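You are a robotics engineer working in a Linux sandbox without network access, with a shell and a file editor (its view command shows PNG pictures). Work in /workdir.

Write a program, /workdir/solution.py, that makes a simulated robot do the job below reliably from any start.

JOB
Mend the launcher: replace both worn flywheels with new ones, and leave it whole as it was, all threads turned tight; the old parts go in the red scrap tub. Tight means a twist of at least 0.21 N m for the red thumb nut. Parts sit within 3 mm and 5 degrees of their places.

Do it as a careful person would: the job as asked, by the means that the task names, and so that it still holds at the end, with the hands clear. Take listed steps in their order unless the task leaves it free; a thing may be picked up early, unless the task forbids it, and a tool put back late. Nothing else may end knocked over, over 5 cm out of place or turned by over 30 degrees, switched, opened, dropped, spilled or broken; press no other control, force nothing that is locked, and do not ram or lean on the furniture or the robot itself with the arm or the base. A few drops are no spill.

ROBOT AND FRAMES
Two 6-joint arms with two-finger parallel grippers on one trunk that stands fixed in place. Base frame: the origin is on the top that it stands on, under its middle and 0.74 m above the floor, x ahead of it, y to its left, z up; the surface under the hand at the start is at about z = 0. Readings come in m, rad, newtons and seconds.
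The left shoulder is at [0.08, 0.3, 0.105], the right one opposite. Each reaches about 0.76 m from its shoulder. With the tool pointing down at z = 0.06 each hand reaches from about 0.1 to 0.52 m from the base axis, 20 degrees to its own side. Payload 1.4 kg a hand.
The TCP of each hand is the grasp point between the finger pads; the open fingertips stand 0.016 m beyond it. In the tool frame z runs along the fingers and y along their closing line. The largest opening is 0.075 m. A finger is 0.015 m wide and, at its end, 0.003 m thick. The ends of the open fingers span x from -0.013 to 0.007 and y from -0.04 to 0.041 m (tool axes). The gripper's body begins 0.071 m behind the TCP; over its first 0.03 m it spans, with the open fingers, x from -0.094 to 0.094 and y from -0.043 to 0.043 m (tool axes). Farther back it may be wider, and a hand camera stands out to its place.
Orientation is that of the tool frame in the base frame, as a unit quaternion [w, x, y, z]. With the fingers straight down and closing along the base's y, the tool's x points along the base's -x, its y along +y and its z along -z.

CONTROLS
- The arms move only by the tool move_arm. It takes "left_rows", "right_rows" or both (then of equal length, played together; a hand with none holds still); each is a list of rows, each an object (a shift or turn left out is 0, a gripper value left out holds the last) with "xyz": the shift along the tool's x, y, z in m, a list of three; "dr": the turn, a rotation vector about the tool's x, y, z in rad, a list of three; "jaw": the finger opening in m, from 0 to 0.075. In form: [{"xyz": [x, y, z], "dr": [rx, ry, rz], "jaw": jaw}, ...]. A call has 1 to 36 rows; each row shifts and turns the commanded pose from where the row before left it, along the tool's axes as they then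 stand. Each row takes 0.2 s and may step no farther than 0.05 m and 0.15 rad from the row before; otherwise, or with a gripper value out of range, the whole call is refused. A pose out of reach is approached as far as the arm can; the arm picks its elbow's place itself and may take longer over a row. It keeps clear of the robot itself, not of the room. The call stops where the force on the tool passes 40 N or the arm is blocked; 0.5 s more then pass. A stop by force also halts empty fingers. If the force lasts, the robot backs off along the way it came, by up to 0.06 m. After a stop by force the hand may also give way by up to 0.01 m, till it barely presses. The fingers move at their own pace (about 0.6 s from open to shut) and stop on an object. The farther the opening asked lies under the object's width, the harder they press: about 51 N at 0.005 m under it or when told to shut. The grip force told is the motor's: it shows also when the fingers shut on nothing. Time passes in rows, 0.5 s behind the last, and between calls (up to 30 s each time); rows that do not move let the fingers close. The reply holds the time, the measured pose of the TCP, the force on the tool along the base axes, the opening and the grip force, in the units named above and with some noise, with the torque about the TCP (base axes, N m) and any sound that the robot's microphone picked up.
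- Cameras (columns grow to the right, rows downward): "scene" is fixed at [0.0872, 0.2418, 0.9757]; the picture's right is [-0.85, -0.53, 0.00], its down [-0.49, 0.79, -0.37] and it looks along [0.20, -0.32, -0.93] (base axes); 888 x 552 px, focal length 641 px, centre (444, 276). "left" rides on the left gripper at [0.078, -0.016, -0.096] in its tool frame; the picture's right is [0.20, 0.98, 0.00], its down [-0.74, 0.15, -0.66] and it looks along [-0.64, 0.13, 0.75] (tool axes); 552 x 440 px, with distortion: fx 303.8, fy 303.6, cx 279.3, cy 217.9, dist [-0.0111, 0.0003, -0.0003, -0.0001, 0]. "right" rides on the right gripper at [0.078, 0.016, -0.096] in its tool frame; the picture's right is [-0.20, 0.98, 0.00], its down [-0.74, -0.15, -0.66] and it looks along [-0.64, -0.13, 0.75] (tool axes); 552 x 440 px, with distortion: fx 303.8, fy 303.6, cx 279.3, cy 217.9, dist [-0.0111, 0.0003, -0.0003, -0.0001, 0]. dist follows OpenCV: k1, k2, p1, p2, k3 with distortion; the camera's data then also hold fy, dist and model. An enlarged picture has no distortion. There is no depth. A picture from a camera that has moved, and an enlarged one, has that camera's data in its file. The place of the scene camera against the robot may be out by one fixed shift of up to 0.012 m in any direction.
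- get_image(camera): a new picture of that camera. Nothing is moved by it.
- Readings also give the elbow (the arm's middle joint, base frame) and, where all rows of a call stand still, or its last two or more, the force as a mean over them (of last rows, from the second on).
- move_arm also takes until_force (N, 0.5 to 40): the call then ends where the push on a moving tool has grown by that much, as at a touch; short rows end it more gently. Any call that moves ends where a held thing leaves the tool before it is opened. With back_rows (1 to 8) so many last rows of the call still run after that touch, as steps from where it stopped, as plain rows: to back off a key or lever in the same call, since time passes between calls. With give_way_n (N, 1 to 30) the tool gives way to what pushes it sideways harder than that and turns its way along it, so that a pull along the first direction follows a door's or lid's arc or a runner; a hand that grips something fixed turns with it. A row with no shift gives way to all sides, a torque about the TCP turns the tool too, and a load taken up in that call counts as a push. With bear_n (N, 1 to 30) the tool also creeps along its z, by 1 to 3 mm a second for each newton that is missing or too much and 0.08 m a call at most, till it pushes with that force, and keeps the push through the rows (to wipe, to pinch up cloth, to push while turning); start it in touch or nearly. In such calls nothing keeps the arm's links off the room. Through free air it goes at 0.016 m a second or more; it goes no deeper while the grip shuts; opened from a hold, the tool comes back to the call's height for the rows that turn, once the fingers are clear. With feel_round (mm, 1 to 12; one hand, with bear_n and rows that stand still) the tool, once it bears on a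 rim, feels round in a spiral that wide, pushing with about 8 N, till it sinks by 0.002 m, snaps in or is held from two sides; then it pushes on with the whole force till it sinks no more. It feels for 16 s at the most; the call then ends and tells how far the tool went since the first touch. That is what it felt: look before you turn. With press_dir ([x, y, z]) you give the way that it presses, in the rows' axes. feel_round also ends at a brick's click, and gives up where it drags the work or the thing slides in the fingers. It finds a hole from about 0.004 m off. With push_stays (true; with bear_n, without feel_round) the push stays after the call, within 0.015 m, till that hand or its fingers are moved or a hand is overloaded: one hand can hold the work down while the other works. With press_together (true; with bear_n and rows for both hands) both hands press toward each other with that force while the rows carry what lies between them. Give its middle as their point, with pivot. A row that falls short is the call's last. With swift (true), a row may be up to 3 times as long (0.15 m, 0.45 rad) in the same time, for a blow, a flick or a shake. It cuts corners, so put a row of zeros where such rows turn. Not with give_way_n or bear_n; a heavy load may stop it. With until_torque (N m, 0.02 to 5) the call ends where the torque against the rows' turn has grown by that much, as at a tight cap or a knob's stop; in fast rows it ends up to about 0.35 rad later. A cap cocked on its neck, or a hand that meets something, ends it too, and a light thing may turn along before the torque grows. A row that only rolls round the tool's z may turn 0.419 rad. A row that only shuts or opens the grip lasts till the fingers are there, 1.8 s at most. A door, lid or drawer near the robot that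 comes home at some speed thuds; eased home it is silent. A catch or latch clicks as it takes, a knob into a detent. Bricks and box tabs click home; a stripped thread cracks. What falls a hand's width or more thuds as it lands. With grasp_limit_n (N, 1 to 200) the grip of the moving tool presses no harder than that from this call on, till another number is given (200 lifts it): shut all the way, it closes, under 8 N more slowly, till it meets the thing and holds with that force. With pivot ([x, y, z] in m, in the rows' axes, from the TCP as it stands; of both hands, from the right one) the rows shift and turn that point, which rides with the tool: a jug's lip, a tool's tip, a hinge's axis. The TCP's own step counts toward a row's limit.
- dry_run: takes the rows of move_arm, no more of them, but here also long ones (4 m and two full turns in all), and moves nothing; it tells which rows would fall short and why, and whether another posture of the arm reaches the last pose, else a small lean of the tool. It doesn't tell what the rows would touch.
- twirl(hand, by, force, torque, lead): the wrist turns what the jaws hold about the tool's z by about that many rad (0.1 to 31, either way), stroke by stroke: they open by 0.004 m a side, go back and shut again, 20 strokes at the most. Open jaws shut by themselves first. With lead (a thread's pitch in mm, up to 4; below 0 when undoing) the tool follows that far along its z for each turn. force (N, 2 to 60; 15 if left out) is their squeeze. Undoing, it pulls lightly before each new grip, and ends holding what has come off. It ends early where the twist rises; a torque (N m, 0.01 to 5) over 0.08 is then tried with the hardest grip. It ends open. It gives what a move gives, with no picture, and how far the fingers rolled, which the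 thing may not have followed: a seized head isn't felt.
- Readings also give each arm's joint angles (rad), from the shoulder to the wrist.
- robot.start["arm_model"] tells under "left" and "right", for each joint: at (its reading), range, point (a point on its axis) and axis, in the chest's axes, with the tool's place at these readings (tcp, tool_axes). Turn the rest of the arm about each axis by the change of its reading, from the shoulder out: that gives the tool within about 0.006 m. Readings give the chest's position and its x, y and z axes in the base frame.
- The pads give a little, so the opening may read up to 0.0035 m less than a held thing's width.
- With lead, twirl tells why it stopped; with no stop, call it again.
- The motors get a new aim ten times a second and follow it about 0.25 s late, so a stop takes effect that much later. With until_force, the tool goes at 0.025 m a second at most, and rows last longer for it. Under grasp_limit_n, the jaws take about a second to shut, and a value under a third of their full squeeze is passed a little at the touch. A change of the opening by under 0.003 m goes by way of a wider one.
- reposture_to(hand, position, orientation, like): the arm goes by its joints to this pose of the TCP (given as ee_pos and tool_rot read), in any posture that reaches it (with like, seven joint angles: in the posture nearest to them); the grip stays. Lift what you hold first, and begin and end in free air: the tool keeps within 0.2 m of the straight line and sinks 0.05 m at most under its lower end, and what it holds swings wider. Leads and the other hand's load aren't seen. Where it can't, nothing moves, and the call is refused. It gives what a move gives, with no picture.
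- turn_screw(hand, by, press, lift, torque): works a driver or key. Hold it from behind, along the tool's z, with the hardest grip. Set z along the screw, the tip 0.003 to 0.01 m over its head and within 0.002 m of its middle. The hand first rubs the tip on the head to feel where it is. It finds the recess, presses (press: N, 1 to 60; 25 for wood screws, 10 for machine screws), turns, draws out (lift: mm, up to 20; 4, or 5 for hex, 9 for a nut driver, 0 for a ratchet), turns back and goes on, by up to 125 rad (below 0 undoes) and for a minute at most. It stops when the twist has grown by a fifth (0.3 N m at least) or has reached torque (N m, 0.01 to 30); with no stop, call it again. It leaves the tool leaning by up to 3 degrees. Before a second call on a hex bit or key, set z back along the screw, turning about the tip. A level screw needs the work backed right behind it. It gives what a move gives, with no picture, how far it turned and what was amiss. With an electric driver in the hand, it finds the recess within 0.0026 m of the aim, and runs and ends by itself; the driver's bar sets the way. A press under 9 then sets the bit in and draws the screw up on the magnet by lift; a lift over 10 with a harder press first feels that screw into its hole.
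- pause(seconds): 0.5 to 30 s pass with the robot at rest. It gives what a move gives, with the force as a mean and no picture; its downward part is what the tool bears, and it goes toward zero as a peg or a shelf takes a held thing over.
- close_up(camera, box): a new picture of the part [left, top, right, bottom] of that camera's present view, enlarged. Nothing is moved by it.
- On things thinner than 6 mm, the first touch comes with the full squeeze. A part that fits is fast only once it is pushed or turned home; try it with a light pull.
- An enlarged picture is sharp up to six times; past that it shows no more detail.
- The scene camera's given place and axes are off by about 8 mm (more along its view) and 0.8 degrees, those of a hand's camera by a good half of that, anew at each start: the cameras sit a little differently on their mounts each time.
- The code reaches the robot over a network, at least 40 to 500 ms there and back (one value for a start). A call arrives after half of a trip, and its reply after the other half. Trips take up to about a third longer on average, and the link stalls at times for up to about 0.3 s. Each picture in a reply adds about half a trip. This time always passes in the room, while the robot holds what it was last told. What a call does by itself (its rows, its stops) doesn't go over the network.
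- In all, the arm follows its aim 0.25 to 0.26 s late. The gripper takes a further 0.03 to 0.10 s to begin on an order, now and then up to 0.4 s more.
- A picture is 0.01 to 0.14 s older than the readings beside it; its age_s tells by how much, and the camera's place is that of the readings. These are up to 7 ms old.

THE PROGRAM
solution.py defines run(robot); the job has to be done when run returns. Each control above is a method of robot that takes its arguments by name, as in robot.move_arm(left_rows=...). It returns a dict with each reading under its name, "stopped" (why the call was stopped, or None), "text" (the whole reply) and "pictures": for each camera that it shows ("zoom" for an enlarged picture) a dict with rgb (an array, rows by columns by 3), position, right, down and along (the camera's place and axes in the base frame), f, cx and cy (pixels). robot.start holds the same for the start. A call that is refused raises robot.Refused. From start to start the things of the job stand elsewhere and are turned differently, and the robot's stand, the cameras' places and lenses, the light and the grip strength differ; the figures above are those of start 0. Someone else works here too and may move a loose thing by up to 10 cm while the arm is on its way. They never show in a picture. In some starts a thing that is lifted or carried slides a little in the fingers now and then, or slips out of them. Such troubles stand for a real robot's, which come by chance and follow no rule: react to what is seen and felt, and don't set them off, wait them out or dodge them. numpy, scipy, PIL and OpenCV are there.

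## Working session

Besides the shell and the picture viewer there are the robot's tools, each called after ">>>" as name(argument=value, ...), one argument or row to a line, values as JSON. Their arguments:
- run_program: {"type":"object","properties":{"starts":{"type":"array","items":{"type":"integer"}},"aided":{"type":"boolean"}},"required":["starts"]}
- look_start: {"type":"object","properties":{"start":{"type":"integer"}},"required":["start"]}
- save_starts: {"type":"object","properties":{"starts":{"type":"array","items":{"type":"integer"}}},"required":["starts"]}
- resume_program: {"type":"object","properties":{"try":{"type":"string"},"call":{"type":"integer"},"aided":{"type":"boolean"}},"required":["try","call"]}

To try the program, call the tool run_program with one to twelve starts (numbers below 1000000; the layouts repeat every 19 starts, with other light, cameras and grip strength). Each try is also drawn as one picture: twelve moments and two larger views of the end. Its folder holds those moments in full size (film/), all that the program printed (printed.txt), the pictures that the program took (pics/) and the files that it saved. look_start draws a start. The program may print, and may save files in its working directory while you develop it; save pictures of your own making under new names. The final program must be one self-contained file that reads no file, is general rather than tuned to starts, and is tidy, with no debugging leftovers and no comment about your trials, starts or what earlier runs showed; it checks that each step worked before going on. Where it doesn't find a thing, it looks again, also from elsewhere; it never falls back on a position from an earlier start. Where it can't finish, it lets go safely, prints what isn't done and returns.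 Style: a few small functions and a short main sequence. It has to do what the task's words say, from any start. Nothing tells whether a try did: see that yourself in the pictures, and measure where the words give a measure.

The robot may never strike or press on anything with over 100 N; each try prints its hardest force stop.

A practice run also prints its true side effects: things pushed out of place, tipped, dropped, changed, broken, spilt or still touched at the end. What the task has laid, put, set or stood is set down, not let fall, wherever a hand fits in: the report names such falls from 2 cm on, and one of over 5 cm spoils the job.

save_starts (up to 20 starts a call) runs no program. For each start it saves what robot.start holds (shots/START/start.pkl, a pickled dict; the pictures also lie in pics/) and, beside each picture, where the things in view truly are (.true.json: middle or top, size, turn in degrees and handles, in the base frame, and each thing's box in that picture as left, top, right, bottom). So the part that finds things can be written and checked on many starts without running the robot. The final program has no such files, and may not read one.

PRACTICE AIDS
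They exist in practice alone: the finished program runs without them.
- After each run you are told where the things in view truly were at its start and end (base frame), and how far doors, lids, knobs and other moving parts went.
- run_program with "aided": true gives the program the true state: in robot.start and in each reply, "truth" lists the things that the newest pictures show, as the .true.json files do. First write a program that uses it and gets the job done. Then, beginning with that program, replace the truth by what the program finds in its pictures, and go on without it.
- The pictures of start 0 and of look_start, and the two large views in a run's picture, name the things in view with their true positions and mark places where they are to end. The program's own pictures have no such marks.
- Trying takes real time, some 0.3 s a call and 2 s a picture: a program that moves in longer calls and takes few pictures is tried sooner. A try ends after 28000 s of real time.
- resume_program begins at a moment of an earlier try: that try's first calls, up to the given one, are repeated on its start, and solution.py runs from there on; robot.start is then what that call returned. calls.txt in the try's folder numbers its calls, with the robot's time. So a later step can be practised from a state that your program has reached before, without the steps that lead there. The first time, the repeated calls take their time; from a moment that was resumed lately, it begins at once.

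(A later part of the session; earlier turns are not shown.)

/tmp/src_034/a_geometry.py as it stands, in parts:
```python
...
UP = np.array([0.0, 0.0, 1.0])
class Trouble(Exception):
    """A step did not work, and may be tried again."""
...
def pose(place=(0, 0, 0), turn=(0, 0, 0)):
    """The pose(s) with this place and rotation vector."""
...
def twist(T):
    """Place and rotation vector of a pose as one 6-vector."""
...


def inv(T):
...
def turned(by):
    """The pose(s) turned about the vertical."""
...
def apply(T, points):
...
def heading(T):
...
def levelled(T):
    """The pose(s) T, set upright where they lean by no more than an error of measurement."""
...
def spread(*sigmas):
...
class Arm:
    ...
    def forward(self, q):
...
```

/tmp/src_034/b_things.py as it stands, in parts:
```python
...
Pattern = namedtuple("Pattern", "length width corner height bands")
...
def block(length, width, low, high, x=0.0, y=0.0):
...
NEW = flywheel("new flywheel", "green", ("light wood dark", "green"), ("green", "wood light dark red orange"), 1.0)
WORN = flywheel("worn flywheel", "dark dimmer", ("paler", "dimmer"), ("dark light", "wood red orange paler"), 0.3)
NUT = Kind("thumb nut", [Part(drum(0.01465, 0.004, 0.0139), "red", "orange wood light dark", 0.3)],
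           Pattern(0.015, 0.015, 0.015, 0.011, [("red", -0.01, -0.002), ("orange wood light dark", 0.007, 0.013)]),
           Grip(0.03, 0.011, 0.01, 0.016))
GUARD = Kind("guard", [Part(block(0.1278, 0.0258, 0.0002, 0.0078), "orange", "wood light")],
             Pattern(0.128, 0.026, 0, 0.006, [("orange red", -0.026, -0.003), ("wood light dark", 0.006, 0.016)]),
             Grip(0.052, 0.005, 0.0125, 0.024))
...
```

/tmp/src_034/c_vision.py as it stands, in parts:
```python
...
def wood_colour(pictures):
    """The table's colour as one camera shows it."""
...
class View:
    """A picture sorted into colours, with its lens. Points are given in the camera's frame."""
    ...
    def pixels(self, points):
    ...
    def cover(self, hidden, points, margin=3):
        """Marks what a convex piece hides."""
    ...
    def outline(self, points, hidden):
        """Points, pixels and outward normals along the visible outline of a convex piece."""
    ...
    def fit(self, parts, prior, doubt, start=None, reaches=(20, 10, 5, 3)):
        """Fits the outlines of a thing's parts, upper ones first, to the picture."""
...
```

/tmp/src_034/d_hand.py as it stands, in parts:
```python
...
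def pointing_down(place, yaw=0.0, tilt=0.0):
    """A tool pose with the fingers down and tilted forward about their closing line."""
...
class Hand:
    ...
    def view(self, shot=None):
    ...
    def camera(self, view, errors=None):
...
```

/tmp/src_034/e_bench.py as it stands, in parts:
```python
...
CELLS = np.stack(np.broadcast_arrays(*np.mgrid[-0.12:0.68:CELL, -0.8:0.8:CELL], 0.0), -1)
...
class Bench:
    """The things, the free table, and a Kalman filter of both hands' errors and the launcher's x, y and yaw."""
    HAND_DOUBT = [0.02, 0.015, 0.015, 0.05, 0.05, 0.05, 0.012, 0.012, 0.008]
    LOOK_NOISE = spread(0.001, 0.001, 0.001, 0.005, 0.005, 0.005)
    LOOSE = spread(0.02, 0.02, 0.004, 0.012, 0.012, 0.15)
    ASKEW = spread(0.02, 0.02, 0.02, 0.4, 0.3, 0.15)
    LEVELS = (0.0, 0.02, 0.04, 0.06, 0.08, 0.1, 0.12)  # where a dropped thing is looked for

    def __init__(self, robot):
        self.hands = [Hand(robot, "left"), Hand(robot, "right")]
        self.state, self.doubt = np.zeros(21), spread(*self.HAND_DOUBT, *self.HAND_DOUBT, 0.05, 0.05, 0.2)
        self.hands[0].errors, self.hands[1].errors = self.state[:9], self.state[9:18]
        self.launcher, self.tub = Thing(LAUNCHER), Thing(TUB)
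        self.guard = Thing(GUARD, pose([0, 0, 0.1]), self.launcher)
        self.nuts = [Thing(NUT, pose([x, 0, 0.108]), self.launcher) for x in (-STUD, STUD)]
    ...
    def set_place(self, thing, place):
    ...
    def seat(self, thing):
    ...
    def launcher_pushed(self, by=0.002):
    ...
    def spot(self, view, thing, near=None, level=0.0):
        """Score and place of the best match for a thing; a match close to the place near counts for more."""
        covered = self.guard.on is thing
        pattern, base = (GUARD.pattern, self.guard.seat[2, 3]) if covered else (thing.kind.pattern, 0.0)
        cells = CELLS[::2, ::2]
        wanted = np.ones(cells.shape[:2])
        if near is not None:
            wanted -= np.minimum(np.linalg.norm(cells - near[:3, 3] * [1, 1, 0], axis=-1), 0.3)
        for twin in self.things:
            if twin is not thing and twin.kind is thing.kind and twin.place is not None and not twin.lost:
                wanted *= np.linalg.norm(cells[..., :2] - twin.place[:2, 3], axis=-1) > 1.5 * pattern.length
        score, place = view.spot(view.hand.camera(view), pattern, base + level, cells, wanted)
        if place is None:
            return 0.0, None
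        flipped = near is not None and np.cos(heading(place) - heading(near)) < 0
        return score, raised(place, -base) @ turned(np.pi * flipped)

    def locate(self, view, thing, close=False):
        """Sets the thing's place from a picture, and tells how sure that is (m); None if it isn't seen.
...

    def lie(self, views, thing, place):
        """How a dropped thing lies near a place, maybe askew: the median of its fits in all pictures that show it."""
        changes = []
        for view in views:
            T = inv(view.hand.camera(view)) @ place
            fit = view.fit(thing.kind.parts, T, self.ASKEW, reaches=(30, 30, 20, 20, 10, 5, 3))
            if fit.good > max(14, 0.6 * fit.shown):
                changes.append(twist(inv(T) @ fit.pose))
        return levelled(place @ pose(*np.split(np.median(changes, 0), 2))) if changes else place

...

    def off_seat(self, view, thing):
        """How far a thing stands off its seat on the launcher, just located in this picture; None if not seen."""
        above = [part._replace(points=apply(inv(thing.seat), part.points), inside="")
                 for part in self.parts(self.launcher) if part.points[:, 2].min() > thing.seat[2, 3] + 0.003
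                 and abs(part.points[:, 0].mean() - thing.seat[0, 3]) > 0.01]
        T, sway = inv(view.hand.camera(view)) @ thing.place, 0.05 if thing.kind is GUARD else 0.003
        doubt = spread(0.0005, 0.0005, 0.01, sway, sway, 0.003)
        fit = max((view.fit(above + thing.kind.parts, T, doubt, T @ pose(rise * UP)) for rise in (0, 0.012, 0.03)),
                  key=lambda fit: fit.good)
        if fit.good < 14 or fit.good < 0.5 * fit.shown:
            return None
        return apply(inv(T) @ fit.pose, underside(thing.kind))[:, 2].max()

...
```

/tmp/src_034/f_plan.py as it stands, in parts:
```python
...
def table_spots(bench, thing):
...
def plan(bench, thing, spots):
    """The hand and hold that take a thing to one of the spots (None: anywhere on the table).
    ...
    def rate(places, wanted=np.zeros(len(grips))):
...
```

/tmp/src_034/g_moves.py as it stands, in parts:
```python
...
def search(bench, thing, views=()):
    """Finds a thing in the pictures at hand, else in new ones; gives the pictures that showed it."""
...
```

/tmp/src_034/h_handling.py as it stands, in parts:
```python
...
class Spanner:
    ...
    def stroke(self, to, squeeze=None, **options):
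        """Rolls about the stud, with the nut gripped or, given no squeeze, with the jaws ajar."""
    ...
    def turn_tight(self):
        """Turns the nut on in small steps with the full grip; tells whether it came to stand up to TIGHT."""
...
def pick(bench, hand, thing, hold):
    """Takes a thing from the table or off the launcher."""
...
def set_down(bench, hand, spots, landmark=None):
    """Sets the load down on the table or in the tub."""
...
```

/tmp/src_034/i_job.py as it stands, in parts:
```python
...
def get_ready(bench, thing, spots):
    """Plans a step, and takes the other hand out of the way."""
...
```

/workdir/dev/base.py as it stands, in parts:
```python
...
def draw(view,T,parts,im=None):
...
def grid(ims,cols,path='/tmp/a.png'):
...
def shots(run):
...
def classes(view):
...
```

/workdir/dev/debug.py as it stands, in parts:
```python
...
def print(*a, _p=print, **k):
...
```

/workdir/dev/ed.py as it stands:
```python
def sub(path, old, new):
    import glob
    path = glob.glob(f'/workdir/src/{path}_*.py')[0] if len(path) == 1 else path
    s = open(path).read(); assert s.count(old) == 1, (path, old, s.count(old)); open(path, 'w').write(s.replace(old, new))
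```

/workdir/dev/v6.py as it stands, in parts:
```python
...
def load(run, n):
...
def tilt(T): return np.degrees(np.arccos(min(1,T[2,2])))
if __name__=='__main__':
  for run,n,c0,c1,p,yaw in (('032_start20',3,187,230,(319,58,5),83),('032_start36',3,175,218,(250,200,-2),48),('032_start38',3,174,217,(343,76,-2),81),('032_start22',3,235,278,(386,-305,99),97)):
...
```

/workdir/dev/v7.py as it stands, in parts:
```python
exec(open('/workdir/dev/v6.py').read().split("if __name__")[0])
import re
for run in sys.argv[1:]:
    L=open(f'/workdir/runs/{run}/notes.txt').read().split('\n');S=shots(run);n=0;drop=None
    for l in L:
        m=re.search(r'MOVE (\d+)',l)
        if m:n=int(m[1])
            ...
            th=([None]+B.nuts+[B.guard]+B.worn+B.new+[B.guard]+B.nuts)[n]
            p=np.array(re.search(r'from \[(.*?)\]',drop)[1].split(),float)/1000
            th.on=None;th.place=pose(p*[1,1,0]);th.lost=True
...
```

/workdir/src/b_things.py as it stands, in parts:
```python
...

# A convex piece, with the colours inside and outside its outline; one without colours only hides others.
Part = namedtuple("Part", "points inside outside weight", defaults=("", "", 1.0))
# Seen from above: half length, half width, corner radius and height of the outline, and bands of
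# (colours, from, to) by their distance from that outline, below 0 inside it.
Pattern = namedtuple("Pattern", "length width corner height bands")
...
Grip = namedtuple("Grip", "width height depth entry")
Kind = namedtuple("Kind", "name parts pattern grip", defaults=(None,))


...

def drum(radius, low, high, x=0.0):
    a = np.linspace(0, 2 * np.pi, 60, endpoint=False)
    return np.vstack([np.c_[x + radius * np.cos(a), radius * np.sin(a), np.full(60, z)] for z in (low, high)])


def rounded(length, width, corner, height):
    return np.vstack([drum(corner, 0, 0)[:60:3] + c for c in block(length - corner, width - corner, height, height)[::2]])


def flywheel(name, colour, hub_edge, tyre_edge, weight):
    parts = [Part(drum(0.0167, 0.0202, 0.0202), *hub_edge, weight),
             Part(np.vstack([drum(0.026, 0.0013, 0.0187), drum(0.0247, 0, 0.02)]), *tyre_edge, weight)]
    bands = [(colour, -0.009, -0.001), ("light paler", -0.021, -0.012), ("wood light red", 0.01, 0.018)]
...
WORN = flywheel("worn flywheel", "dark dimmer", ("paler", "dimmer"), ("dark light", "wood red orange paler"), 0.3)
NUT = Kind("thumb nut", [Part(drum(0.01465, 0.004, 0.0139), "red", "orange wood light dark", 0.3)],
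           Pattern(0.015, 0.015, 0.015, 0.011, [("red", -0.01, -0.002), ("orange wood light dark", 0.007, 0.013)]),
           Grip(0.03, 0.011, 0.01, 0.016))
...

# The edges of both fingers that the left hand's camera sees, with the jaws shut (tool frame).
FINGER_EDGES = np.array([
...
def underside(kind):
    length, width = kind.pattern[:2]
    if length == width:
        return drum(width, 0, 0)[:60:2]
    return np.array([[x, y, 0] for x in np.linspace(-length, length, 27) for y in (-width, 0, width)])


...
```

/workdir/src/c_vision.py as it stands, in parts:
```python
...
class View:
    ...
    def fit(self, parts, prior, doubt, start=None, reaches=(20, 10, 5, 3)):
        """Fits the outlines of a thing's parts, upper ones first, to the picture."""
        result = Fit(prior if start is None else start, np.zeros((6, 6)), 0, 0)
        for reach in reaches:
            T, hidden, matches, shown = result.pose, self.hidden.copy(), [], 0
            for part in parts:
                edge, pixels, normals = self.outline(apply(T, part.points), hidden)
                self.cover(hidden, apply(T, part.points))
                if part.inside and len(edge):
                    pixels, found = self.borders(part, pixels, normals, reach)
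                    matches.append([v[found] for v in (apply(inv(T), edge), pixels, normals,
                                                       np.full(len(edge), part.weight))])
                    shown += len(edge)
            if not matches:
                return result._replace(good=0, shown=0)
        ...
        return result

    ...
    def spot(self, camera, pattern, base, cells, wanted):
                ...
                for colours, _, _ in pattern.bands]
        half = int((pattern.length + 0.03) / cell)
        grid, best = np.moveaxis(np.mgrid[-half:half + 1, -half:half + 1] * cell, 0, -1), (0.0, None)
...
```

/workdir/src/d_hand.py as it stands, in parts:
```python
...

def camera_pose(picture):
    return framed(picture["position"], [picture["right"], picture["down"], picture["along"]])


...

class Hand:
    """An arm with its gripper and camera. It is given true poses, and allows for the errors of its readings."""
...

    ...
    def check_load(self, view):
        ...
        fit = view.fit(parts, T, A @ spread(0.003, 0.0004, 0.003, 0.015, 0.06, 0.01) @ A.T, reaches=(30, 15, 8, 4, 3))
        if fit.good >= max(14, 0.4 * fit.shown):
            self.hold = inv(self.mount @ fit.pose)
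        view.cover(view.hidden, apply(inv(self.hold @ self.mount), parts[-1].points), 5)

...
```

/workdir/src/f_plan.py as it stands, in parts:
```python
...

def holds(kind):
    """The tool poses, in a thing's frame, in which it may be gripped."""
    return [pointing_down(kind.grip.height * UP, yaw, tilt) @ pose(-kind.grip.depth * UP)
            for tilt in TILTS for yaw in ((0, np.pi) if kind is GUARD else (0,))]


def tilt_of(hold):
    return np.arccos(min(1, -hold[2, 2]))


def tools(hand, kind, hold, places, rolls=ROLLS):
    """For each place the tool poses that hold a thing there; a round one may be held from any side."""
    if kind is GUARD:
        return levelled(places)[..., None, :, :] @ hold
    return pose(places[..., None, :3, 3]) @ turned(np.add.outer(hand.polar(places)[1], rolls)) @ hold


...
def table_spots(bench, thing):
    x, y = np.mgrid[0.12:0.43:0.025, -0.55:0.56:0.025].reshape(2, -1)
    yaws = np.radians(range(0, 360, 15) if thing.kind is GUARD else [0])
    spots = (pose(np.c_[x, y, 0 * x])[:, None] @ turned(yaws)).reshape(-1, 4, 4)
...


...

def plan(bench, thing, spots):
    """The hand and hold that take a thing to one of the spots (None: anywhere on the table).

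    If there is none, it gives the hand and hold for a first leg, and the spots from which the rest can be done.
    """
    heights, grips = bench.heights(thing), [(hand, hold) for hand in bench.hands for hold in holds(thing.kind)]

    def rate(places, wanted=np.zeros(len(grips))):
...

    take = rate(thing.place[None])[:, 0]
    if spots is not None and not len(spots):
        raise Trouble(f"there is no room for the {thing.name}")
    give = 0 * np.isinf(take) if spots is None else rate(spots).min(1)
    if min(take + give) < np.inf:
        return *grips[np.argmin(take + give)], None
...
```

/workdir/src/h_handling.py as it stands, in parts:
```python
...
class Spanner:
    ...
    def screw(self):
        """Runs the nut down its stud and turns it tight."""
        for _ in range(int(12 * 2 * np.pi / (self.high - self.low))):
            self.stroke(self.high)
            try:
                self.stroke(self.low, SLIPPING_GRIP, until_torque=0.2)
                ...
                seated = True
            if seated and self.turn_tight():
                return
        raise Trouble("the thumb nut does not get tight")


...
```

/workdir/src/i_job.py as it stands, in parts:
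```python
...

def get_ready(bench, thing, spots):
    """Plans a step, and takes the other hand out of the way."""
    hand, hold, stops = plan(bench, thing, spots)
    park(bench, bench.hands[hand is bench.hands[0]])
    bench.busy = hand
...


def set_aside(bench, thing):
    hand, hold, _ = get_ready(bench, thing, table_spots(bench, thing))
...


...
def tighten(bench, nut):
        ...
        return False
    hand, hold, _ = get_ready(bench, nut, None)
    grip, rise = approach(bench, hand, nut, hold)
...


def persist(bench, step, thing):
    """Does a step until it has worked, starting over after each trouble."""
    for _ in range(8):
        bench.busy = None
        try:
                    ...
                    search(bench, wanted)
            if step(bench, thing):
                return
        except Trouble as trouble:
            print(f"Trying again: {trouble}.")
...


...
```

View /workdir/runs/036_start7/film.png

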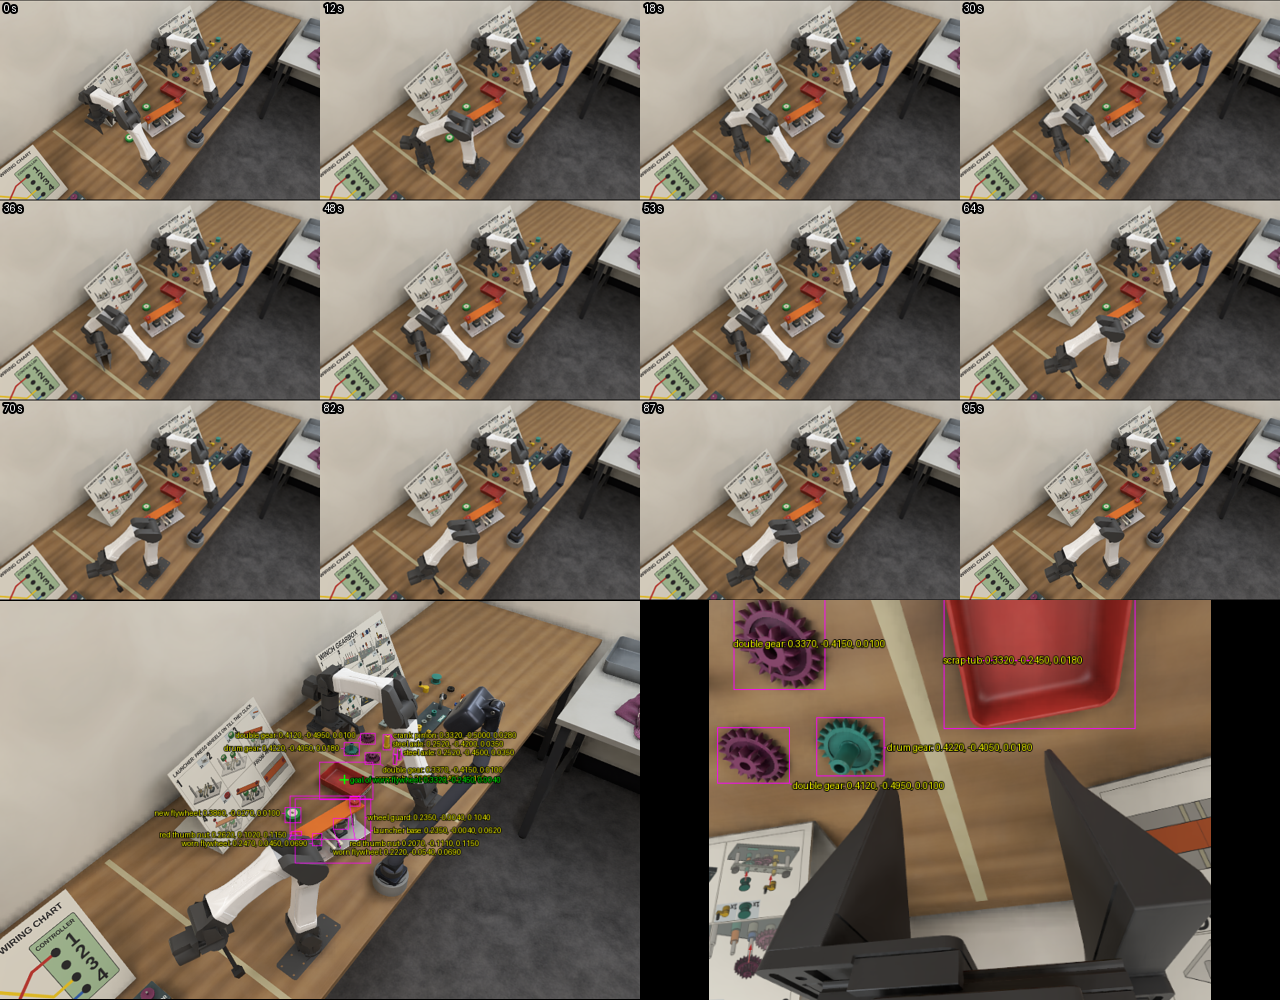

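```bash
cd /workdir; cat > dev/w1.py <<'EOF'
exec(open('/workdir/dev/v6.py').read().split("if __name__")[0])
ims=[]
for run,n,c0,c1,p in (('032_start32',6,226,330,(445,170,26)),('032_start29',6,239,290,(232,-109,39)),('032_start23',1,106,148,(195,35,20))):
    B=load(run,n);S=shots(run);k=0
    for c,s in S.items():
        if c0<c<=c1:
            H=B.hands[s['side']=='right'];v=H.view(s['shot']);cam=H.camera(v);x=apply(inv(cam),np.array(p)/1000);u=v.pixels(x).astype(int)
            if x[2]>0 and 10<u[0]<542 and 10<u[1]<400 and not v.hidden[u[1],u[0]] and k<12:
                cut=lambda im:cv2.resize(np.pad(im,((60,60),(60,60),(0,0)))[u[1]+10:u[1]+110,u[0]+10:u[0]+110],None,fx=2,fy=2,interpolation=cv2.INTER_CUBIC)
                ims.append(np.vstack([cut(v.image.astype(np.uint8)),cut(classes(v))]));k+=1
grid(ims,9)
EOF
python3 dev/w1.py
```

```text
(no output)
```

View /tmp/a.png

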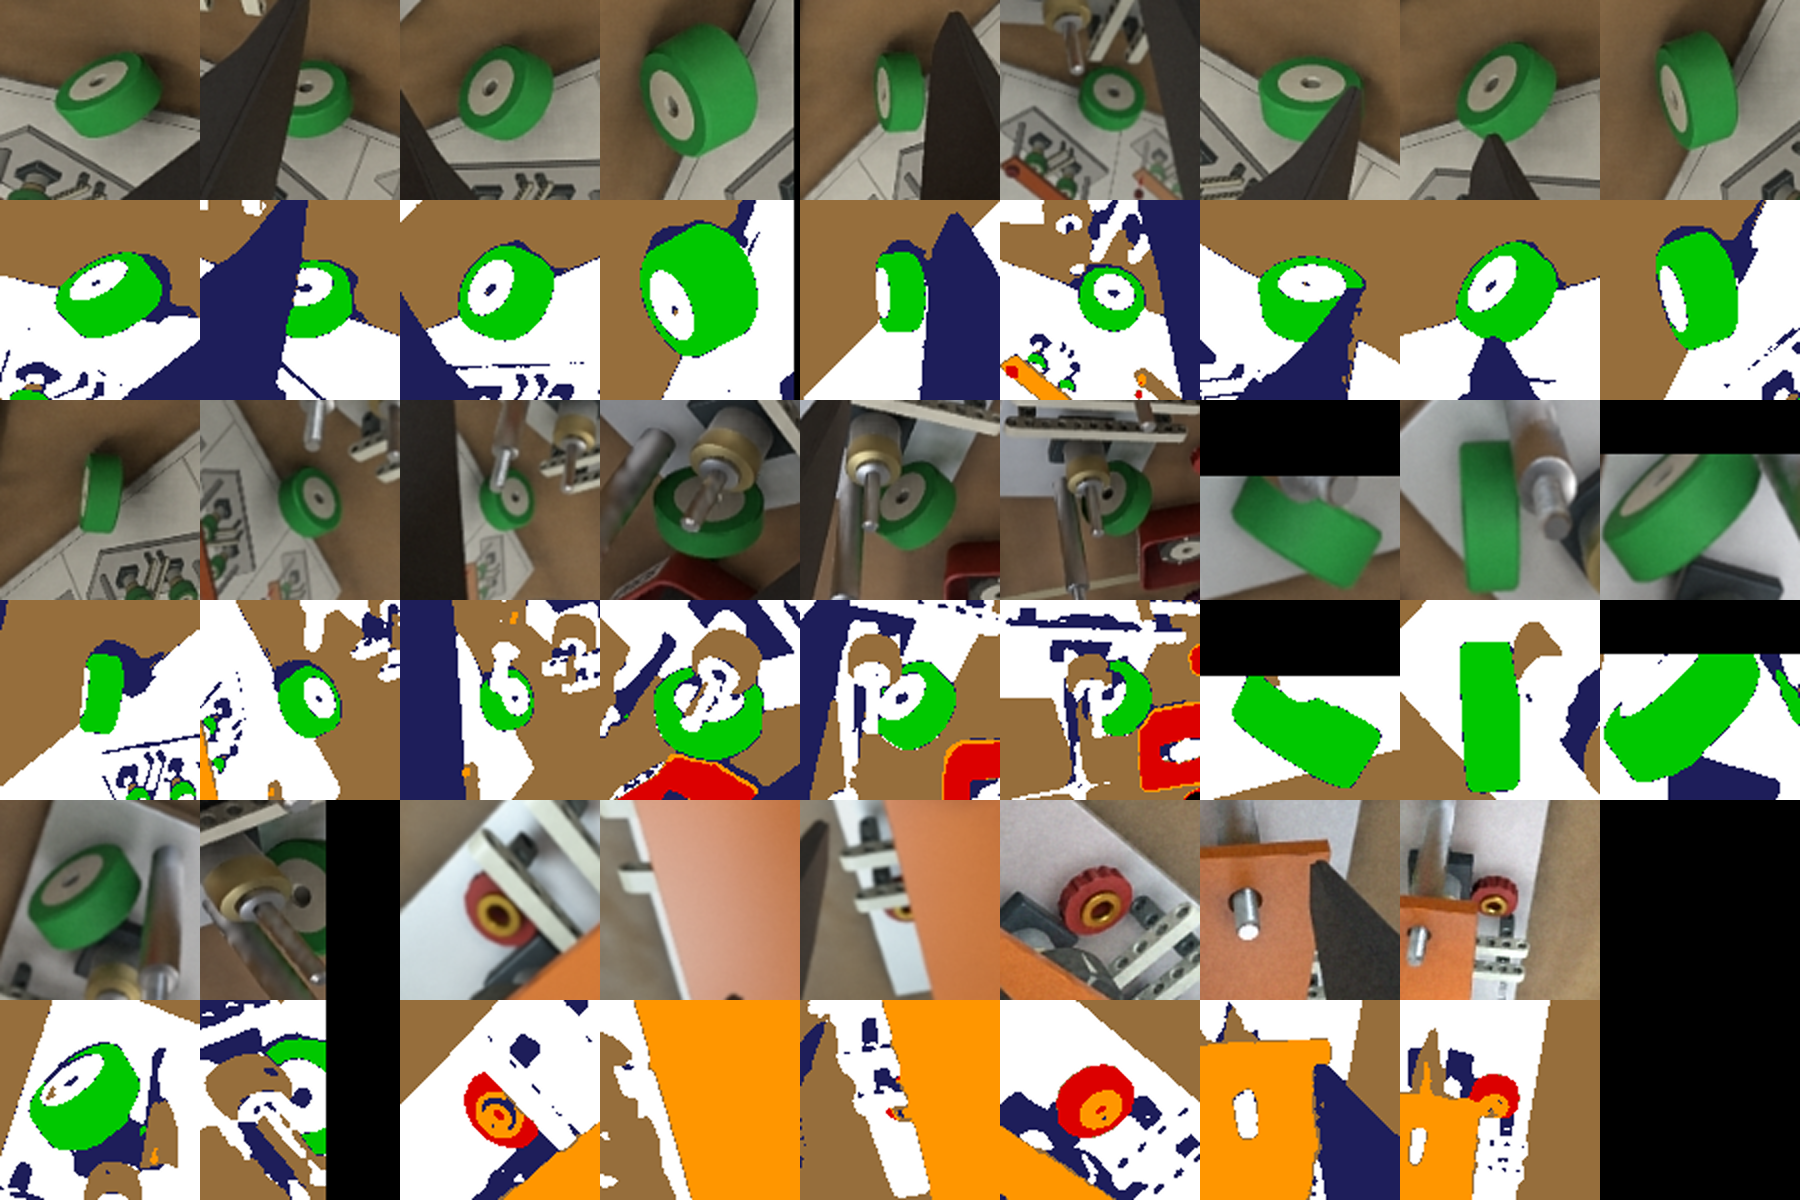

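```bash
cd /workdir; python3 - <<'EOF'
exec(open('/workdir/dev/ed.py').read())
sub('b', '''# A convex piece, with the colours inside and outside its outline; one without colours only hides others.
Part = namedtuple("Part", "points inside outside weight", defaults=("", "", 1.0))
''', '''# A convex piece, with the colours inside and outside its outline; one without colours only hides others.
# A face is flat, and shows only from the side where its points run anticlockwise.
Part = namedtuple("Part", "points inside outside weight face", defaults=("", "", 1.0, False))
''')
sub('b', '''Kind = namedtuple("Kind", "name parts pattern grip", defaults=(None,))
''', '''# A thing in one posture. If it lies over, lying is the pose of its upright frame in this one.
Kind = namedtuple("Kind", "name parts pattern grip lying", defaults=(None, None))
''')
sub('b', '''def drum(radius, low, high, x=0.0):
    a = np.linspace(0, 2 * np.pi, 60, endpoint=False)
    return np.vstack([np.c_[x + radius * np.cos(a), radius * np.sin(a), np.full(60, z)] for z in (low, high)])


def rounded(length, width, corner, height):
    return np.vstack([drum(corner, 0, 0)[:60:3] + c for c in block(length - corner, width - corner, height, height)[::2]])


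def flywheel(name, colour, hub_edge, tyre_edge, weight):
    parts = [Part(drum(0.0167, 0.0202, 0.0202), *hub_edge, weight),
''', '''def ring(radius, height, x=0.0):
    a = np.linspace(0, 2 * np.pi, 60, endpoint=False)
    return np.c_[x + radius * np.cos(a), radius * np.sin(a), np.full(60, height)]


def drum(radius, low, high, x=0.0):
    return np.vstack([ring(radius, low, x), ring(radius, high, x)])


def rounded(length, width, corner, height):
    return np.vstack([ring(corner, 0)[::3] + c for c in block(length - corner, width - corner, height, height)[::2]])


def is_round(kind):
    return kind.pattern.length == kind.pattern.width


def laid(kind, lying, pattern, grip_height):
    parts = [part._replace(points=apply(lying, part.points)) for part in kind.parts]
    return Kind(kind.name, parts, pattern, kind.grip._replace(height=grip_height, depth=0.01), lying)


def on_rim(kind, middle, half):
    """A round thing standing on its rim, which reaches by half to either side of the height middle."""
    radius, bands = kind.pattern.width, kind.pattern.bands
    pattern = Pattern(half, radius, 0, 1.3 * radius, [(bands[0][0], -half, 0), bands[-1]])
    return laid(kind, pose(radius * UP, [0, np.pi / 2, 0]) @ pose(-middle * UP), pattern, radius)


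def flywheel(name, colour, hub_edge, tyre_edge, weight):
    parts = [Part(ring(0.0167, 0.0202), *hub_edge, weight, True),
             Part(ring(0.0167, -0.0002)[::-1], *hub_edge, weight, True),
''')
sub('b', '''NUT = Kind("thumb nut", [Part(drum(0.01465, 0.004, 0.0139), "red", "orange wood light dark", 0.3)],
''', '''NUT = Kind("thumb nut", [Part(ring(0.008, 0)[::-1], "orange dark wood", "red", 0.3, True),
                         Part(drum(0.01465, 0.004, 0.0139), "red", "orange wood light dark", 0.3)],
''')
sub('b', '''# The edges of both fingers''', '''# The postures that a thing may fall into, each a quarter turn on from the one before.
POSTURES = {GUARD.name: [GUARD], NEW.name: [NEW, on_rim(NEW, 0.01, 0.01)], WORN.name: [WORN, on_rim(WORN, 0.01, 0.01)],
            NUT.name: [NUT, on_rim(NUT, 0.009, 0.005), laid(NUT, pose(0.014 * UP, [0, np.pi, 0]), NUT.pattern._replace(
                height=0.008, bands=[("red orange", -0.01, -0.002), NUT.pattern.bands[1]]), 0.009)]}

# The edges of both fingers''')
sub('b', '''    if length == width:
        return drum(width, 0, 0)[:60:2]
''', '''    if is_round(kind):
        return ring(width, 0)[::2]
''')
sub('c', '''            for part in parts:
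                edge, pixels, normals = self.outline(apply(T, part.points), hidden)
                self.cover(hidden, apply(T, part.points))
''', '''            for part in parts:
                points = apply(T, part.points)
                if part.face and np.linalg.det(points[::20]) > 0:
                    continue
                edge, pixels, normals = self.outline(points, hidden)
                self.cover(hidden, points)
''')
sub('c', 'half = int((pattern.length + 0.03) / cell)', 'half = int((max(pattern.length, pattern.width) + 0.03) / cell)')
sub('e', '''        covered = self.guard.on is thing
        pattern, base = (GUARD.pattern, self.guard.seat[2, 3]) if covered else (thing.kind.pattern, 0.0)
        cells = CELLS[::2, ::2]
''', '''        covered = self.guard.on is thing
        pattern, base = (GUARD.pattern, self.guard.seat[2, 3]) if covered else (thing.kind.pattern, 0.0)
        camera, cells = view.hand.camera(view), CELLS[::2, ::2]
''')
sub('e', '''            if twin is not thing and twin.kind is thing.kind and twin.place is not None and not twin.lost:
                wanted *= np.linalg.norm(cells[..., :2] - twin.place[:2, 3], axis=-1) > 1.5 * pattern.length
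        score, place = view.spot(view.hand.camera(view), pattern, base + level, cells, wanted)
''', '''            if twin is not thing and twin.name == thing.name and twin.place is not None and not twin.lost:
                ray = apply(twin.place, twin.kind.pattern.height * UP) - camera[:3, 3]
                behind = camera[:2, 3] + ray[:2] * (base + level + pattern.height - camera[2, 3]) / ray[2]
                wanted *= np.linalg.norm(cells[..., :2] - behind, axis=-1) > 1.5 * pattern.width
        score, place = view.spot(camera, pattern, base + level, cells, wanted)
''')
s=open('src/e_bench.py').read()
a=s.index('    def lie(self'); b=s.index('    def off_seat')
s=s[:a]+'''    def sightings(self, views, thing, levels=(0.0,)):
        """The places where pictures show a thing's pattern, with those pictures; the best come first."""
        matches = [(*self.spot(view, thing, thing.place, level), view) for view in views for level in levels]
        return [(place, view) for score, place, view in sorted(matches, key=lambda match: -match[0]) if score > 0.35]

    def lie(self, views, kind, place):
        """How a thing lies near a place, maybe askew, and how well the pictures bear that out."""
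        def fits(prior, **options):
            starts = [inv(view.hand.camera(view)) @ place for view in views]
            return [(T, view.fit(kind.parts, T, prior, **options)) for T, view in zip(starts, views)]

        prior = self.ASKEW if kind.pattern.length >= kind.pattern.width else self.ON_RIM
        changes = [twist(inv(T) @ fit.pose) for T, fit in fits(prior, reaches=(30, 30, 20, 20, 10, 5, 3))
                   if fit.good > max(14, 0.6 * fit.shown)]
        if changes:
            place = levelled(place @ pose(*np.split(np.median(changes, 0), 2)))
        return place, place[2, 2] * sum(max(0, fit.good - 0.5 * fit.shown) for _, fit in fits(self.LOOSE))

    def find_loose(self, views, thing):
        """Looks through pictures for a part that was moved or has fallen, at any height and in any posture."""
        before, guesses = thing.kind, []
        for thing.kind in POSTURES[thing.name]:
            guesses += [place for place, _ in self.sightings(views, thing, self.LEVELS)[:3]]
        thing.kind = before
        found = [(*self.lie(views, kind, place @ turned(yaw)), kind) for place in guesses for kind in POSTURES[thing.name]
                 for yaw in (np.radians(range(0, 360, 45)) if kind.pattern.length < kind.pattern.width else [0])]
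        self.found = found
        place, support, kind = max(found, key=lambda guess: guess[1], default=(None, 0, None))
        if support < 5:
            return False
        thing.kind = kind
        if kind is NUT and np.linalg.norm(twist(inv(self.seat(thing)) @ place)[:3] * [2, 2, 1]) < 0.022:
            thing.on, place = self.launcher, self.seat(thing)
        self.set_place(thing, place)
        return True

    def find(self, views, thing):
        """Looks through pictures for a thing; tells whether it was found."""
        before = thing.place
        if before is not None and thing.kind.grip:
            return self.find_loose(views, thing)
        for thing.place, view in self.sightings(views, thing):
            if thing is self.launcher:
                self.state[18:] = *thing.place[:2, 3], heading(thing.place)
                self.launcher_pushed(0.01)
            if self.locate(view, thing):
                return True
        thing.place = before
        return False

'''+s[b:]
s=s.replace('''    LEVELS = (''','''    ON_RIM = spread(0.02, 0.02, 0.02, 0.005, 0.2, 0.4)
    LEVELS = (''')
open('src/e_bench.py','w').write(s)
EOF
cat > dev/w2.py <<'EOF'
exec(open('/workdir/dev/v6.py').read().split("if __name__")[0])
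import re
def post(k): return [x is k for x in POSTURES[k.name]].index(True)
for run in sys.argv[1:]:
    L=open(f'/workdir/runs/{run}/notes.txt').read().split('\n');S=shots(run);n=0;drop=None
    for l in L:
        m=re.search(r'MOVE (\d+)',l)
        if m:n=int(m[1])
        if 'DROP' in l: drop=l
        if 'FIND' in l and drop:
            c0,c1=int(drop[1:].split()[0]),int(l[1:].split()[0]);B=load(run,n)
            th=([None]+B.nuts+[B.guard]+B.worn+B.new+[B.guard]+B.nuts)[n]
            p=np.array(re.search(r'from \[(.*?)\]',drop)[1].split(),float)/1000
            th.on=None;th.place=pose(p*[1,1,0]);th.lost=True
            if (th.kind is GUARD) != (os.environ.get('G')=='1'): drop=None; continue
            V=[B.hands[s['side']=='right'].view(s['shot']) for c,s in S.items() if c0<c<=c1];t0=time.time()
            r=B.find(V,th);t1=time.time()-t0
            best={k:max([round(f[1]) for f in B.found if post(f[2])==k],default=None) for k in range(len(POSTURES[th.name]))} if hasattr(B,'found') else ''
            pl=''
            if os.environ.get('P'):
                try: pl=plan(B,th,table_spots(B,th))[0].side if r else ''
                except Trouble as e: pl='NO GRIP'
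            tr=[re.sub(r'[\s.]+',' ',t) for t in re.findall(r'<(.*?)>',drop)[1:]]
            print(run[9:],th.name,r,post(th.kind),best,(th.place[:3,3]*1000).round(),round(np.degrees(heading(th.place))),round(tilt(th.place)),th.on and 'ON',pl,'|',tr,round(t1),flush=True);drop=None
EOF
sed -i '1i import os' dev/w2.py
python3 dev/w2.py 032_start23 032_start29 032_start32 032_start28 032_start22 032_start26 > /tmp/w2a.txt 2>&1 & python3 dev/w2.py 032_start20 032_start30 032_start31 032_start35 032_start36 032_start38 > /tmp/w2b.txt 2>&1; wait; cat /tmp/w2a.txt /tmp/w2b.txt
```

```text
23 thumb nut True 2 {0: 18, 1: 13, 2: 20} [196.  26.  23.] 45 0 None  | ['red t [222 185 115 ] -87 0 0', 'red t [195 35 20 ] -27 0 180'] 46
29 new flywheel True 1 {0: 0, 1: 116} [ 241. -109.   10.] -55 0 None  | ['new f [ 232 -109 39 ] -144 0 90', 'new f [203 217 10 ] 124 0 0'] 31
32 new flywheel True 1 {0: 0, 1: 115} [443. 173.  -5.] -149 0 None  | ['new f [445 170 26 ] -60 0 90', 'new f [319 297 10 ] 101 0 0'] 35
28 new flywheel True 0 {0: 140, 1: 20} [408. 341.  -5.] 0 0 None  | ['new f [402 337 10 ] -6 0 0', 'new f [233 127 69 ] -104 0 0'] 36
28 thumb nut True 0 {0: 29, 1: 8, 2: 6} [327.  -8. 108.] 122 0 ON  | ['red t [318 -9 123 ] 87 0 0'] 50
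22 thumb nut True 0 {0: 58, 1: 25, 2: 8} [ 293. -444.   -2.] 0 0 None  | ['red t [ 366 -194 115 ] -81 0 0', 'red t [ 292 -442 7 ] -35 0 0'] 48
26 worn flywheel True 0 {0: 150, 1: 8} [283. -31.  43.] 0 0 None  | ['worn [283 -30 55 ] -114 0 0', 'worn [ 293 -247 14 ] 131 0 0'] 50
30 thumb nut True 0 {0: 67, 1: 22, 2: 10} [297. -28.  -2.] 0 0 None  | ['red t [342 177 115 ] -73 0 0', 'red t [298 -29 7 ] -31 0 0'] 52
30 thumb nut True 0 {0: 42, 1: 18, 2: 6} [331. 166. 104.] 0 0 None  | ['red t [329 168 115 ] 110 0 0', 'red t [273 -22 7 ] -44 0 0'] 45
31 thumb nut True 0 {0: 59, 1: 17, 2: 6} [208. -22. 107.] 148 0 ON  | ['red t [206 -18 122 ] 61 0 0', 'red t [ 344 -222 7 ] 53 0 0'] 43
31 new flywheel True 0 {0: 209, 1: 4} [260. -52.  84.] 65 16 None  | ['new f [255 -47 98 ] -162 0 16', 'new f [ 343 -102 69 ] 95 0 0'] 36
35 worn flywheel True 0 {0: 68, 1: 0} [321. -27.  12.] 1 27 None  | ['worn [317 -33 21 ] -155 0 28', 'worn [ 299 -143 14 ] 171 0 0'] 53
38 worn flywheel True 0 {0: 127, 1: 0} [208.  40.  85.] -1 11 None  | ['worn [220 140 69 ] -98 0 0', 'worn [205 39 97 ] -92 0 12'] 49
```

```bash
cd /workdir; python3 - <<'EOF'
exec(open('/workdir/dev/ed.py').read())
sub('b', '''# A face is flat, and shows only from the side where its points run anticlockwise.
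''', '''# A face is a drum on the end of another, and shows only from the side that it points to.
''')
sub('b', '''"points inside outside weight face", defaults=("", "", 1.0, False))''', '''"points inside outside weight face", defaults=("", "", 1.0, False))''')
sub('b', '''def drum(radius, low, high, x=0.0):
    return np.vstack([ring(radius, low, x), ring(radius, high, x)])
''', '''def drum(radius, start, end, x=0.0):
    return np.vstack([ring(radius, start, x), ring(radius, end, x)])
''')
sub('b', '''    parts = [Part(ring(0.0167, 0.0202), *hub_edge, weight, True),
             Part(ring(0.0167, -0.0002)[::-1], *hub_edge, weight, True),
''', '''    parts = [Part(drum(0.0167, 0.0201, 0.0202), *hub_edge, weight, True),
             Part(drum(0.0167, -0.0001, -0.0002), *hub_edge, weight, True),
''')
sub('b', 'Part(ring(0.008, 0)[::-1], "orange dark wood"', 'Part(drum(0.008, 0.004, 0), "orange dark wood"')
sub('c', 'if part.face and np.linalg.det(points[::20]) > 0:', 'if part.face and (points[60] - points[0]) @ points[0] > 0:')
sub('d', '''        if fit.good >= max(14, 0.4 * fit.shown):
            self.hold = inv(self.mount @ fit.pose)
''', '''        seen = inv(self.mount @ fit.pose)
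        if fit.good >= max(14, 0.4 * fit.shown) and tilt_of(seen) < STEEPEST:
            self.hold = seen
''')
sub('d', '''def camera_pose(picture):''', '''STEEPEST = 0.9  # the forward tilt at which the hand still keeps off the table


def camera_pose(picture):''')
sub('d', '''class Hand:''', '''def tilt_of(hold):
    return np.arccos(min(1, -hold[2, 2]))


class Hand:''')
sub('f', '''def holds(kind):
    """The tool poses, in a thing's frame, in which it may be gripped."""
    return [pointing_down(kind.grip.height * UP, yaw, tilt) @ pose(-kind.grip.depth * UP)
            for tilt in TILTS for yaw in ((0, np.pi) if kind is GUARD else (0,))]


def tilt_of(hold):
    return np.arccos(min(1, -hold[2, 2]))
''', '''def hold_on(kind, tilt, yaw=0.0):
    """A tool pose, in a thing's frame, in which it may be gripped."""
    return pointing_down(kind.grip.height * UP, yaw, tilt) @ pose(-kind.grip.depth * UP)
''')
sub('f', '''    if kind is GUARD:
        return levelled(places)[..., None, :, :] @ hold
''', '''    if not is_round(kind):
        return (levelled if kind is GUARD else upright)(places)[..., None, :, :] @ hold
''')
sub('f', '''range(0, 360, 15) if thing.kind is GUARD else [0])''', '''[0] if is_round(thing.kind) else range(0, 360, 15))''')
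sub('f', '''def plan(bench, thing, spots):
    """The hand and hold that take a thing to one of the spots (None: anywhere on the table).

    If there is none, it gives the hand and hold for a first leg, and the spots from which the rest can be done.
    """
    heights, grips = bench.heights(thing), [(hand, hold) for hand in bench.hands for hold in holds(thing.kind)]
''', '''def plan(bench, thing, spots=None, needed=None):
    """The hand and hold that take a thing to one of the spots; given none, just take it, in the hold needed if any.

    If there is no way, it gives the hand and hold for a first leg, and the spots from which the rest can be done.
    """
    holds = [hold_on(thing.kind, tilt, yaw) for tilt in TILTS for yaw in ([0] if is_round(thing.kind) else [0, np.pi])]
    grips = [(hand, hold) for hand in bench.hands for hold in (*holds, needed) if hold is not None]
    heights = bench.heights(thing)
''')
sub('f', '''    if spots is not None and not len(spots):
        raise Trouble(f"there is no room for the {thing.name}")
    give = 0 * np.isinf(take) if spots is None else rate(spots).min(1)
''', '''    if spots is None:
        give = np.array([0 if needed is None or hold is needed else np.inf for _, hold in grips])
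    elif len(spots):
        give = rate(spots).min(1)
    else:
        raise Trouble(f"there is no room for the {thing.name}")
''')
sub('i', '''def get_ready(bench, thing, spots):
    """Plans a step, and takes the other hand out of the way."""
    hand, hold, stops = plan(bench, thing, spots)
''', '''def get_ready(bench, thing, spots=None, needed=None):
    """Plans a step, and takes the other hand out of the way."""
    hand, hold, stops = plan(bench, thing, spots, needed)
''')
sub('i', '''def set_aside(bench, thing):''', '''def turn_up(bench, thing):
    """Gives a thing that lies over a quarter turn toward upright: taken tilted back, set down tilted forward."""
    hand, hold, stops = get_ready(bench, thing, needed=hold_on(thing.kind, STEEPEST - np.pi / 2))
    pick(bench, hand, thing, hold)
    if stops is None:
        postures = POSTURES[thing.name]
        kind = postures[[kind is thing.kind for kind in postures].index(True) - 1]
        hand.hold = (np.eye(4) if kind.lying is None else kind.lying) @ inv(thing.kind.lying) @ hold
        thing.kind = kind
    set_down(bench, hand, table_spots(bench, thing) if stops is None else stops)
    thing.lost = True


def set_aside(bench, thing):''')
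sub('i', 'get_ready(bench, nut, None)', 'get_ready(bench, nut)')
sub('i', '''    for _ in range(8):
        bench.busy = None''', '''    for _ in range(10):
        bench.busy = None''')
sub('i', '''            if step(bench, thing):
                return
''', '''            if thing.kind.lying is not None:
                turn_up(bench, thing)
            elif step(bench, thing):
                return
''')
sub('h', '''        for _ in range(int(12 * 2 * np.pi / (self.high - self.low))):
            self.stroke(self.high)
''', '''        checks = 0
        while self.turns > -4 and checks < 5:
            self.stroke(self.high)
''')
sub('h', '''            if seated and self.turn_tight():
                return
''', '''            if seated and self.turn_tight():
                return
            checks += seated
''')
sub('e', '''self.sightings(views, thing, self.LEVELS)[:3]]''', '''self.sightings(views, thing, self.LEVELS)[:4]]''')
EOF
python3 dev/w2.py 032_start23 032_start30 > /tmp/w2a.txt 2>&1 & P=1 python3 dev/w2.py 032_start32 032_start29 > /tmp/w2b.txt 2>&1; wait; cat /tmp/w2a.txt /tmp/w2b.txt; cat dev/p1.py
```

```text
23 thumb nut True 0 {0: 18, 1: 15, 2: 12} [197.  32.  10.] -80 0 None  | ['red t [222 185 115 ] -87 0 0', 'red t [195 35 20 ] -27 0 180'] 50
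30 thumb nut True 0 {0: 69, 1: 22, 2: 6} [297. -27.  -3.] 0 0 None  | ['red t [342 177 115 ] -73 0 0', 'red t [298 -29 7 ] -31 0 0'] 59
30 thumb nut True 0 {0: 42, 1: 18, 2: 0} [331. 166. 104.] 0 0 None  | ['red t [329 168 115 ] 110 0 0', 'red t [273 -22 7 ] -44 0 0'] 49
32 new flywheel True 1 {0: 0, 1: 116} [442. 172.  -3.] 31 0 None left | ['new f [445 170 26 ] -60 0 90', 'new f [319 297 10 ] 101 0 0'] 38
29 new flywheel True 1 {0: 0, 1: 112} [ 240. -109.   10.] -54 0 None right | ['new f [ 232 -109 39 ] -144 0 90', 'new f [203 217 10 ] 124 0 0'] 31
exec(open('/workdir/dev/base.py').read())
LAY={0:((0.213,0.09,-98),(0.403,-0.105),(0.414,0.004),(0.332,-0.245)),1:((0.406,0.108,-98),(0.276,0.355),(0.379,0.312),(0.332,-0.145)),2:((0.288,-0.002,-133),(0.223,0.22),(0.341,0.22),(0.332,-0.245)),
3:((0.382,-0.302,-82),(0.196,-0.118),(0.424,-0.047),(0.332,-0.545)),4:((0.226,0.075,-87),(0.364,-0.034),(0.361,0.072),(0.282,-0.195)),5:((0.227,0.077,-89),(0.395,-0.013),(0.368,0.216),(0.332,-0.145)),
6:((0.291,0.057,-99),(0.382,0.289),(0.427,0.113),(0.332,-0.145)),7:((0.235,-0.004,-104),(0.386,-0.027),(0.31,0.218),(0.332,-0.245)),8:((0.226,0.064,-80),(0.396,0.155),(0.259,0.369),(0.332,-0.145)),
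9:((0.262,0.085,-58),(0.425,0.238),(0.437,0.358),(0.332,-0.145)),10:((0.227,-0.011,-108),(0.414,-0.063),(0.203,0.217),(0.332,-0.245)),11:((0.373,0.072,-73),(0.283,0.308),(0.449,0.279),(0.332,-0.145)),
12:((0.3,-0.076,-31),(0.158,0.156),(0.401,0.118),(0.332,-0.345)),13:((0.337,0.088,-65),(0.262,0.382),(0.319,0.297),(0.332,-0.145)),14:((0.276,0.068,-68),(0.44,0.016),(0.3,0.3),(0.332,-0.245)),
15:((0.268,0.047,-75),(0.276,0.253),(0.431,0.193),(0.332,-0.245)),16:((0.247,0.086,-72),(0.412,0.009),(0.249,0.29),(0.332,-0.145)),17:((0.383,0.064,-94),(0.452,0.342),(0.243,0.06),(0.332,-0.145)),18:((0.263,0.056,-124),(0.045,0.152),(0.18,0.312),(0.282,-0.195))}
def mk(s):
    B=Bench(Fake(s));L,a,b,t=LAY[s]
    B.set_place(B.launcher,pose([L[0],L[1],0],np.radians(L[2])*UP));B.set_place(B.tub,pose([*t,0]))
    for w,p in zip(B.new,sorted([a,b],key=lambda p:-p[1])): B.set_place(w,pose([*p,0]))
    B.bare[:]=(CELLS[...,0]>0)&(CELLS[...,0]<0.51);return B
if __name__=='__main__':
  for s in map(int,sys.argv[1:]):
    B=mk(s);out=[];t0=time.time()
    for th,goal in [(t,table_spots) for t in B.nuts+[B.guard]]+[(t,tub_spots) for t in B.worn]+[(t,seat_spots) for t in B.new+[B.guard]+B.nuts]:
        txt=th.name[0]
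        for k in range(3):
            try: H,hold,stops=plan(B,th,goal and goal(B,th))
            except Trouble as e: txt+=' FAIL';break
            hs=B.heights(th);c0=costs(hs,H,th.kind,hold,th.place[None]).min()
            sp=stops if stops is not None else (goal or table_spots)(B,th)
            c=costs(hs,H,th.kind,hold,sp).min(1)+2*apart(sp,th.place)
            txt+=f"{H.side[0].upper()}{tilt_of(hold)*10:.0f}({c0-2*tilt_of(hold):.1f},{c.min()-2*tilt_of(hold):.1f})"
            th.on=B.launcher if (goal is seat_spots and stops is None) else None;B.set_place(th,sp[c.argmin()])
            if stops is None:break
        out.append(txt)
    print(s,*out,round(time.time()-t0))
```

```bash
cd /workdir; cat > dev/w3.py <<'EOF'
exec(open('/workdir/dev/v6.py').read().split("if __name__")[0])
import json
from PIL import Image
R='/workdir/runs/034_start100/pics/'
def pic(f):
    j=json.load(open(f[:-4]+'.json'));j={k:(np.array(v) if isinstance(v,list) else v) for k,v in j.items()};j['rgb']=np.array(Image.open(f).convert('RGB'));return j
fs=[f for f in sorted(glob.glob(R+'*.png')) if 123<=int(f.split('/')[-1].split('_')[0])<=177 or '404_' in f]
wood={s:wood_colour([pic(f) for f in fs if s in f.split('/')[-1]]) for s in ('left','right')}
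O=POSTURES['thumb nut'][2];ims=[]
for f in fs:
    p=pic(f);v=View(p,wood['left' if '_left' in f else 'right']);cam=camera_pose(p)
    cells=CELLS[::2,::2];sc,pl=v.spot(cam,O.pattern,0,cells,(np.linalg.norm(cells[...,:2]-[0.17,-0.1],axis=-1)<0.09)*1.0)
    if sc<0.35: continue
    out=[];row=[]
    for k in (NUT,O):
        ft=v.fit(k.parts,inv(cam)@pl,Bench.LOOSE);out.append(f'{ft.good}/{ft.shown}')
        u=v.pixels(ft.pose[:3,3]).astype(int)
        cut=lambda im:cv2.resize(np.pad(im,((60,60),(60,60),(0,0)))[u[1]+20:u[1]+100,u[0]+20:u[0]+100],None,fx=3,fy=3,interpolation=cv2.INTER_NEAREST)
    ims.append(np.vstack([cut(v.image.astype(np.uint8)),cut(draw(v,ft.pose,O.parts)),cut(classes(v))]))
    print(f[-13:],round(sc,2),(pl[:3,3]*1000).round(),out)
grid(ims,8)
EOF
python3 dev/w3.py
```

```text
123_right.png 0.98 [ 144. -104.    0.] ['15/47', '19/71']
/141_left.png 1.0 [236. -44.   0.] ['0/24', '0/28']
/143_left.png 1.0 [ 188. -168.    0.] ['0/17', '0/19']
/145_left.png 1.0 [204. -72.   0.] ['0/16', '0/17']
/147_left.png 0.93 [ 128. -104.    0.] ['14/19', '13/23']
165_right.png 0.7 [144. -88.   0.] ['26/29', '37/48']
167_right.png 1.0 [140. -92.   0.] ['23/25', '25/30']
169_right.png 1.0 [ 144. -112.    0.] ['21/27', '29/33']
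174_right.png 0.94 [124. -96.   0.] ['38/41', '53/63']
177_right.png 0.95 [128. -96.   0.] ['41/47', '61/72']
404_right.png 1.0 [ 120. -116.    0.] ['41/44', '61/67']
```

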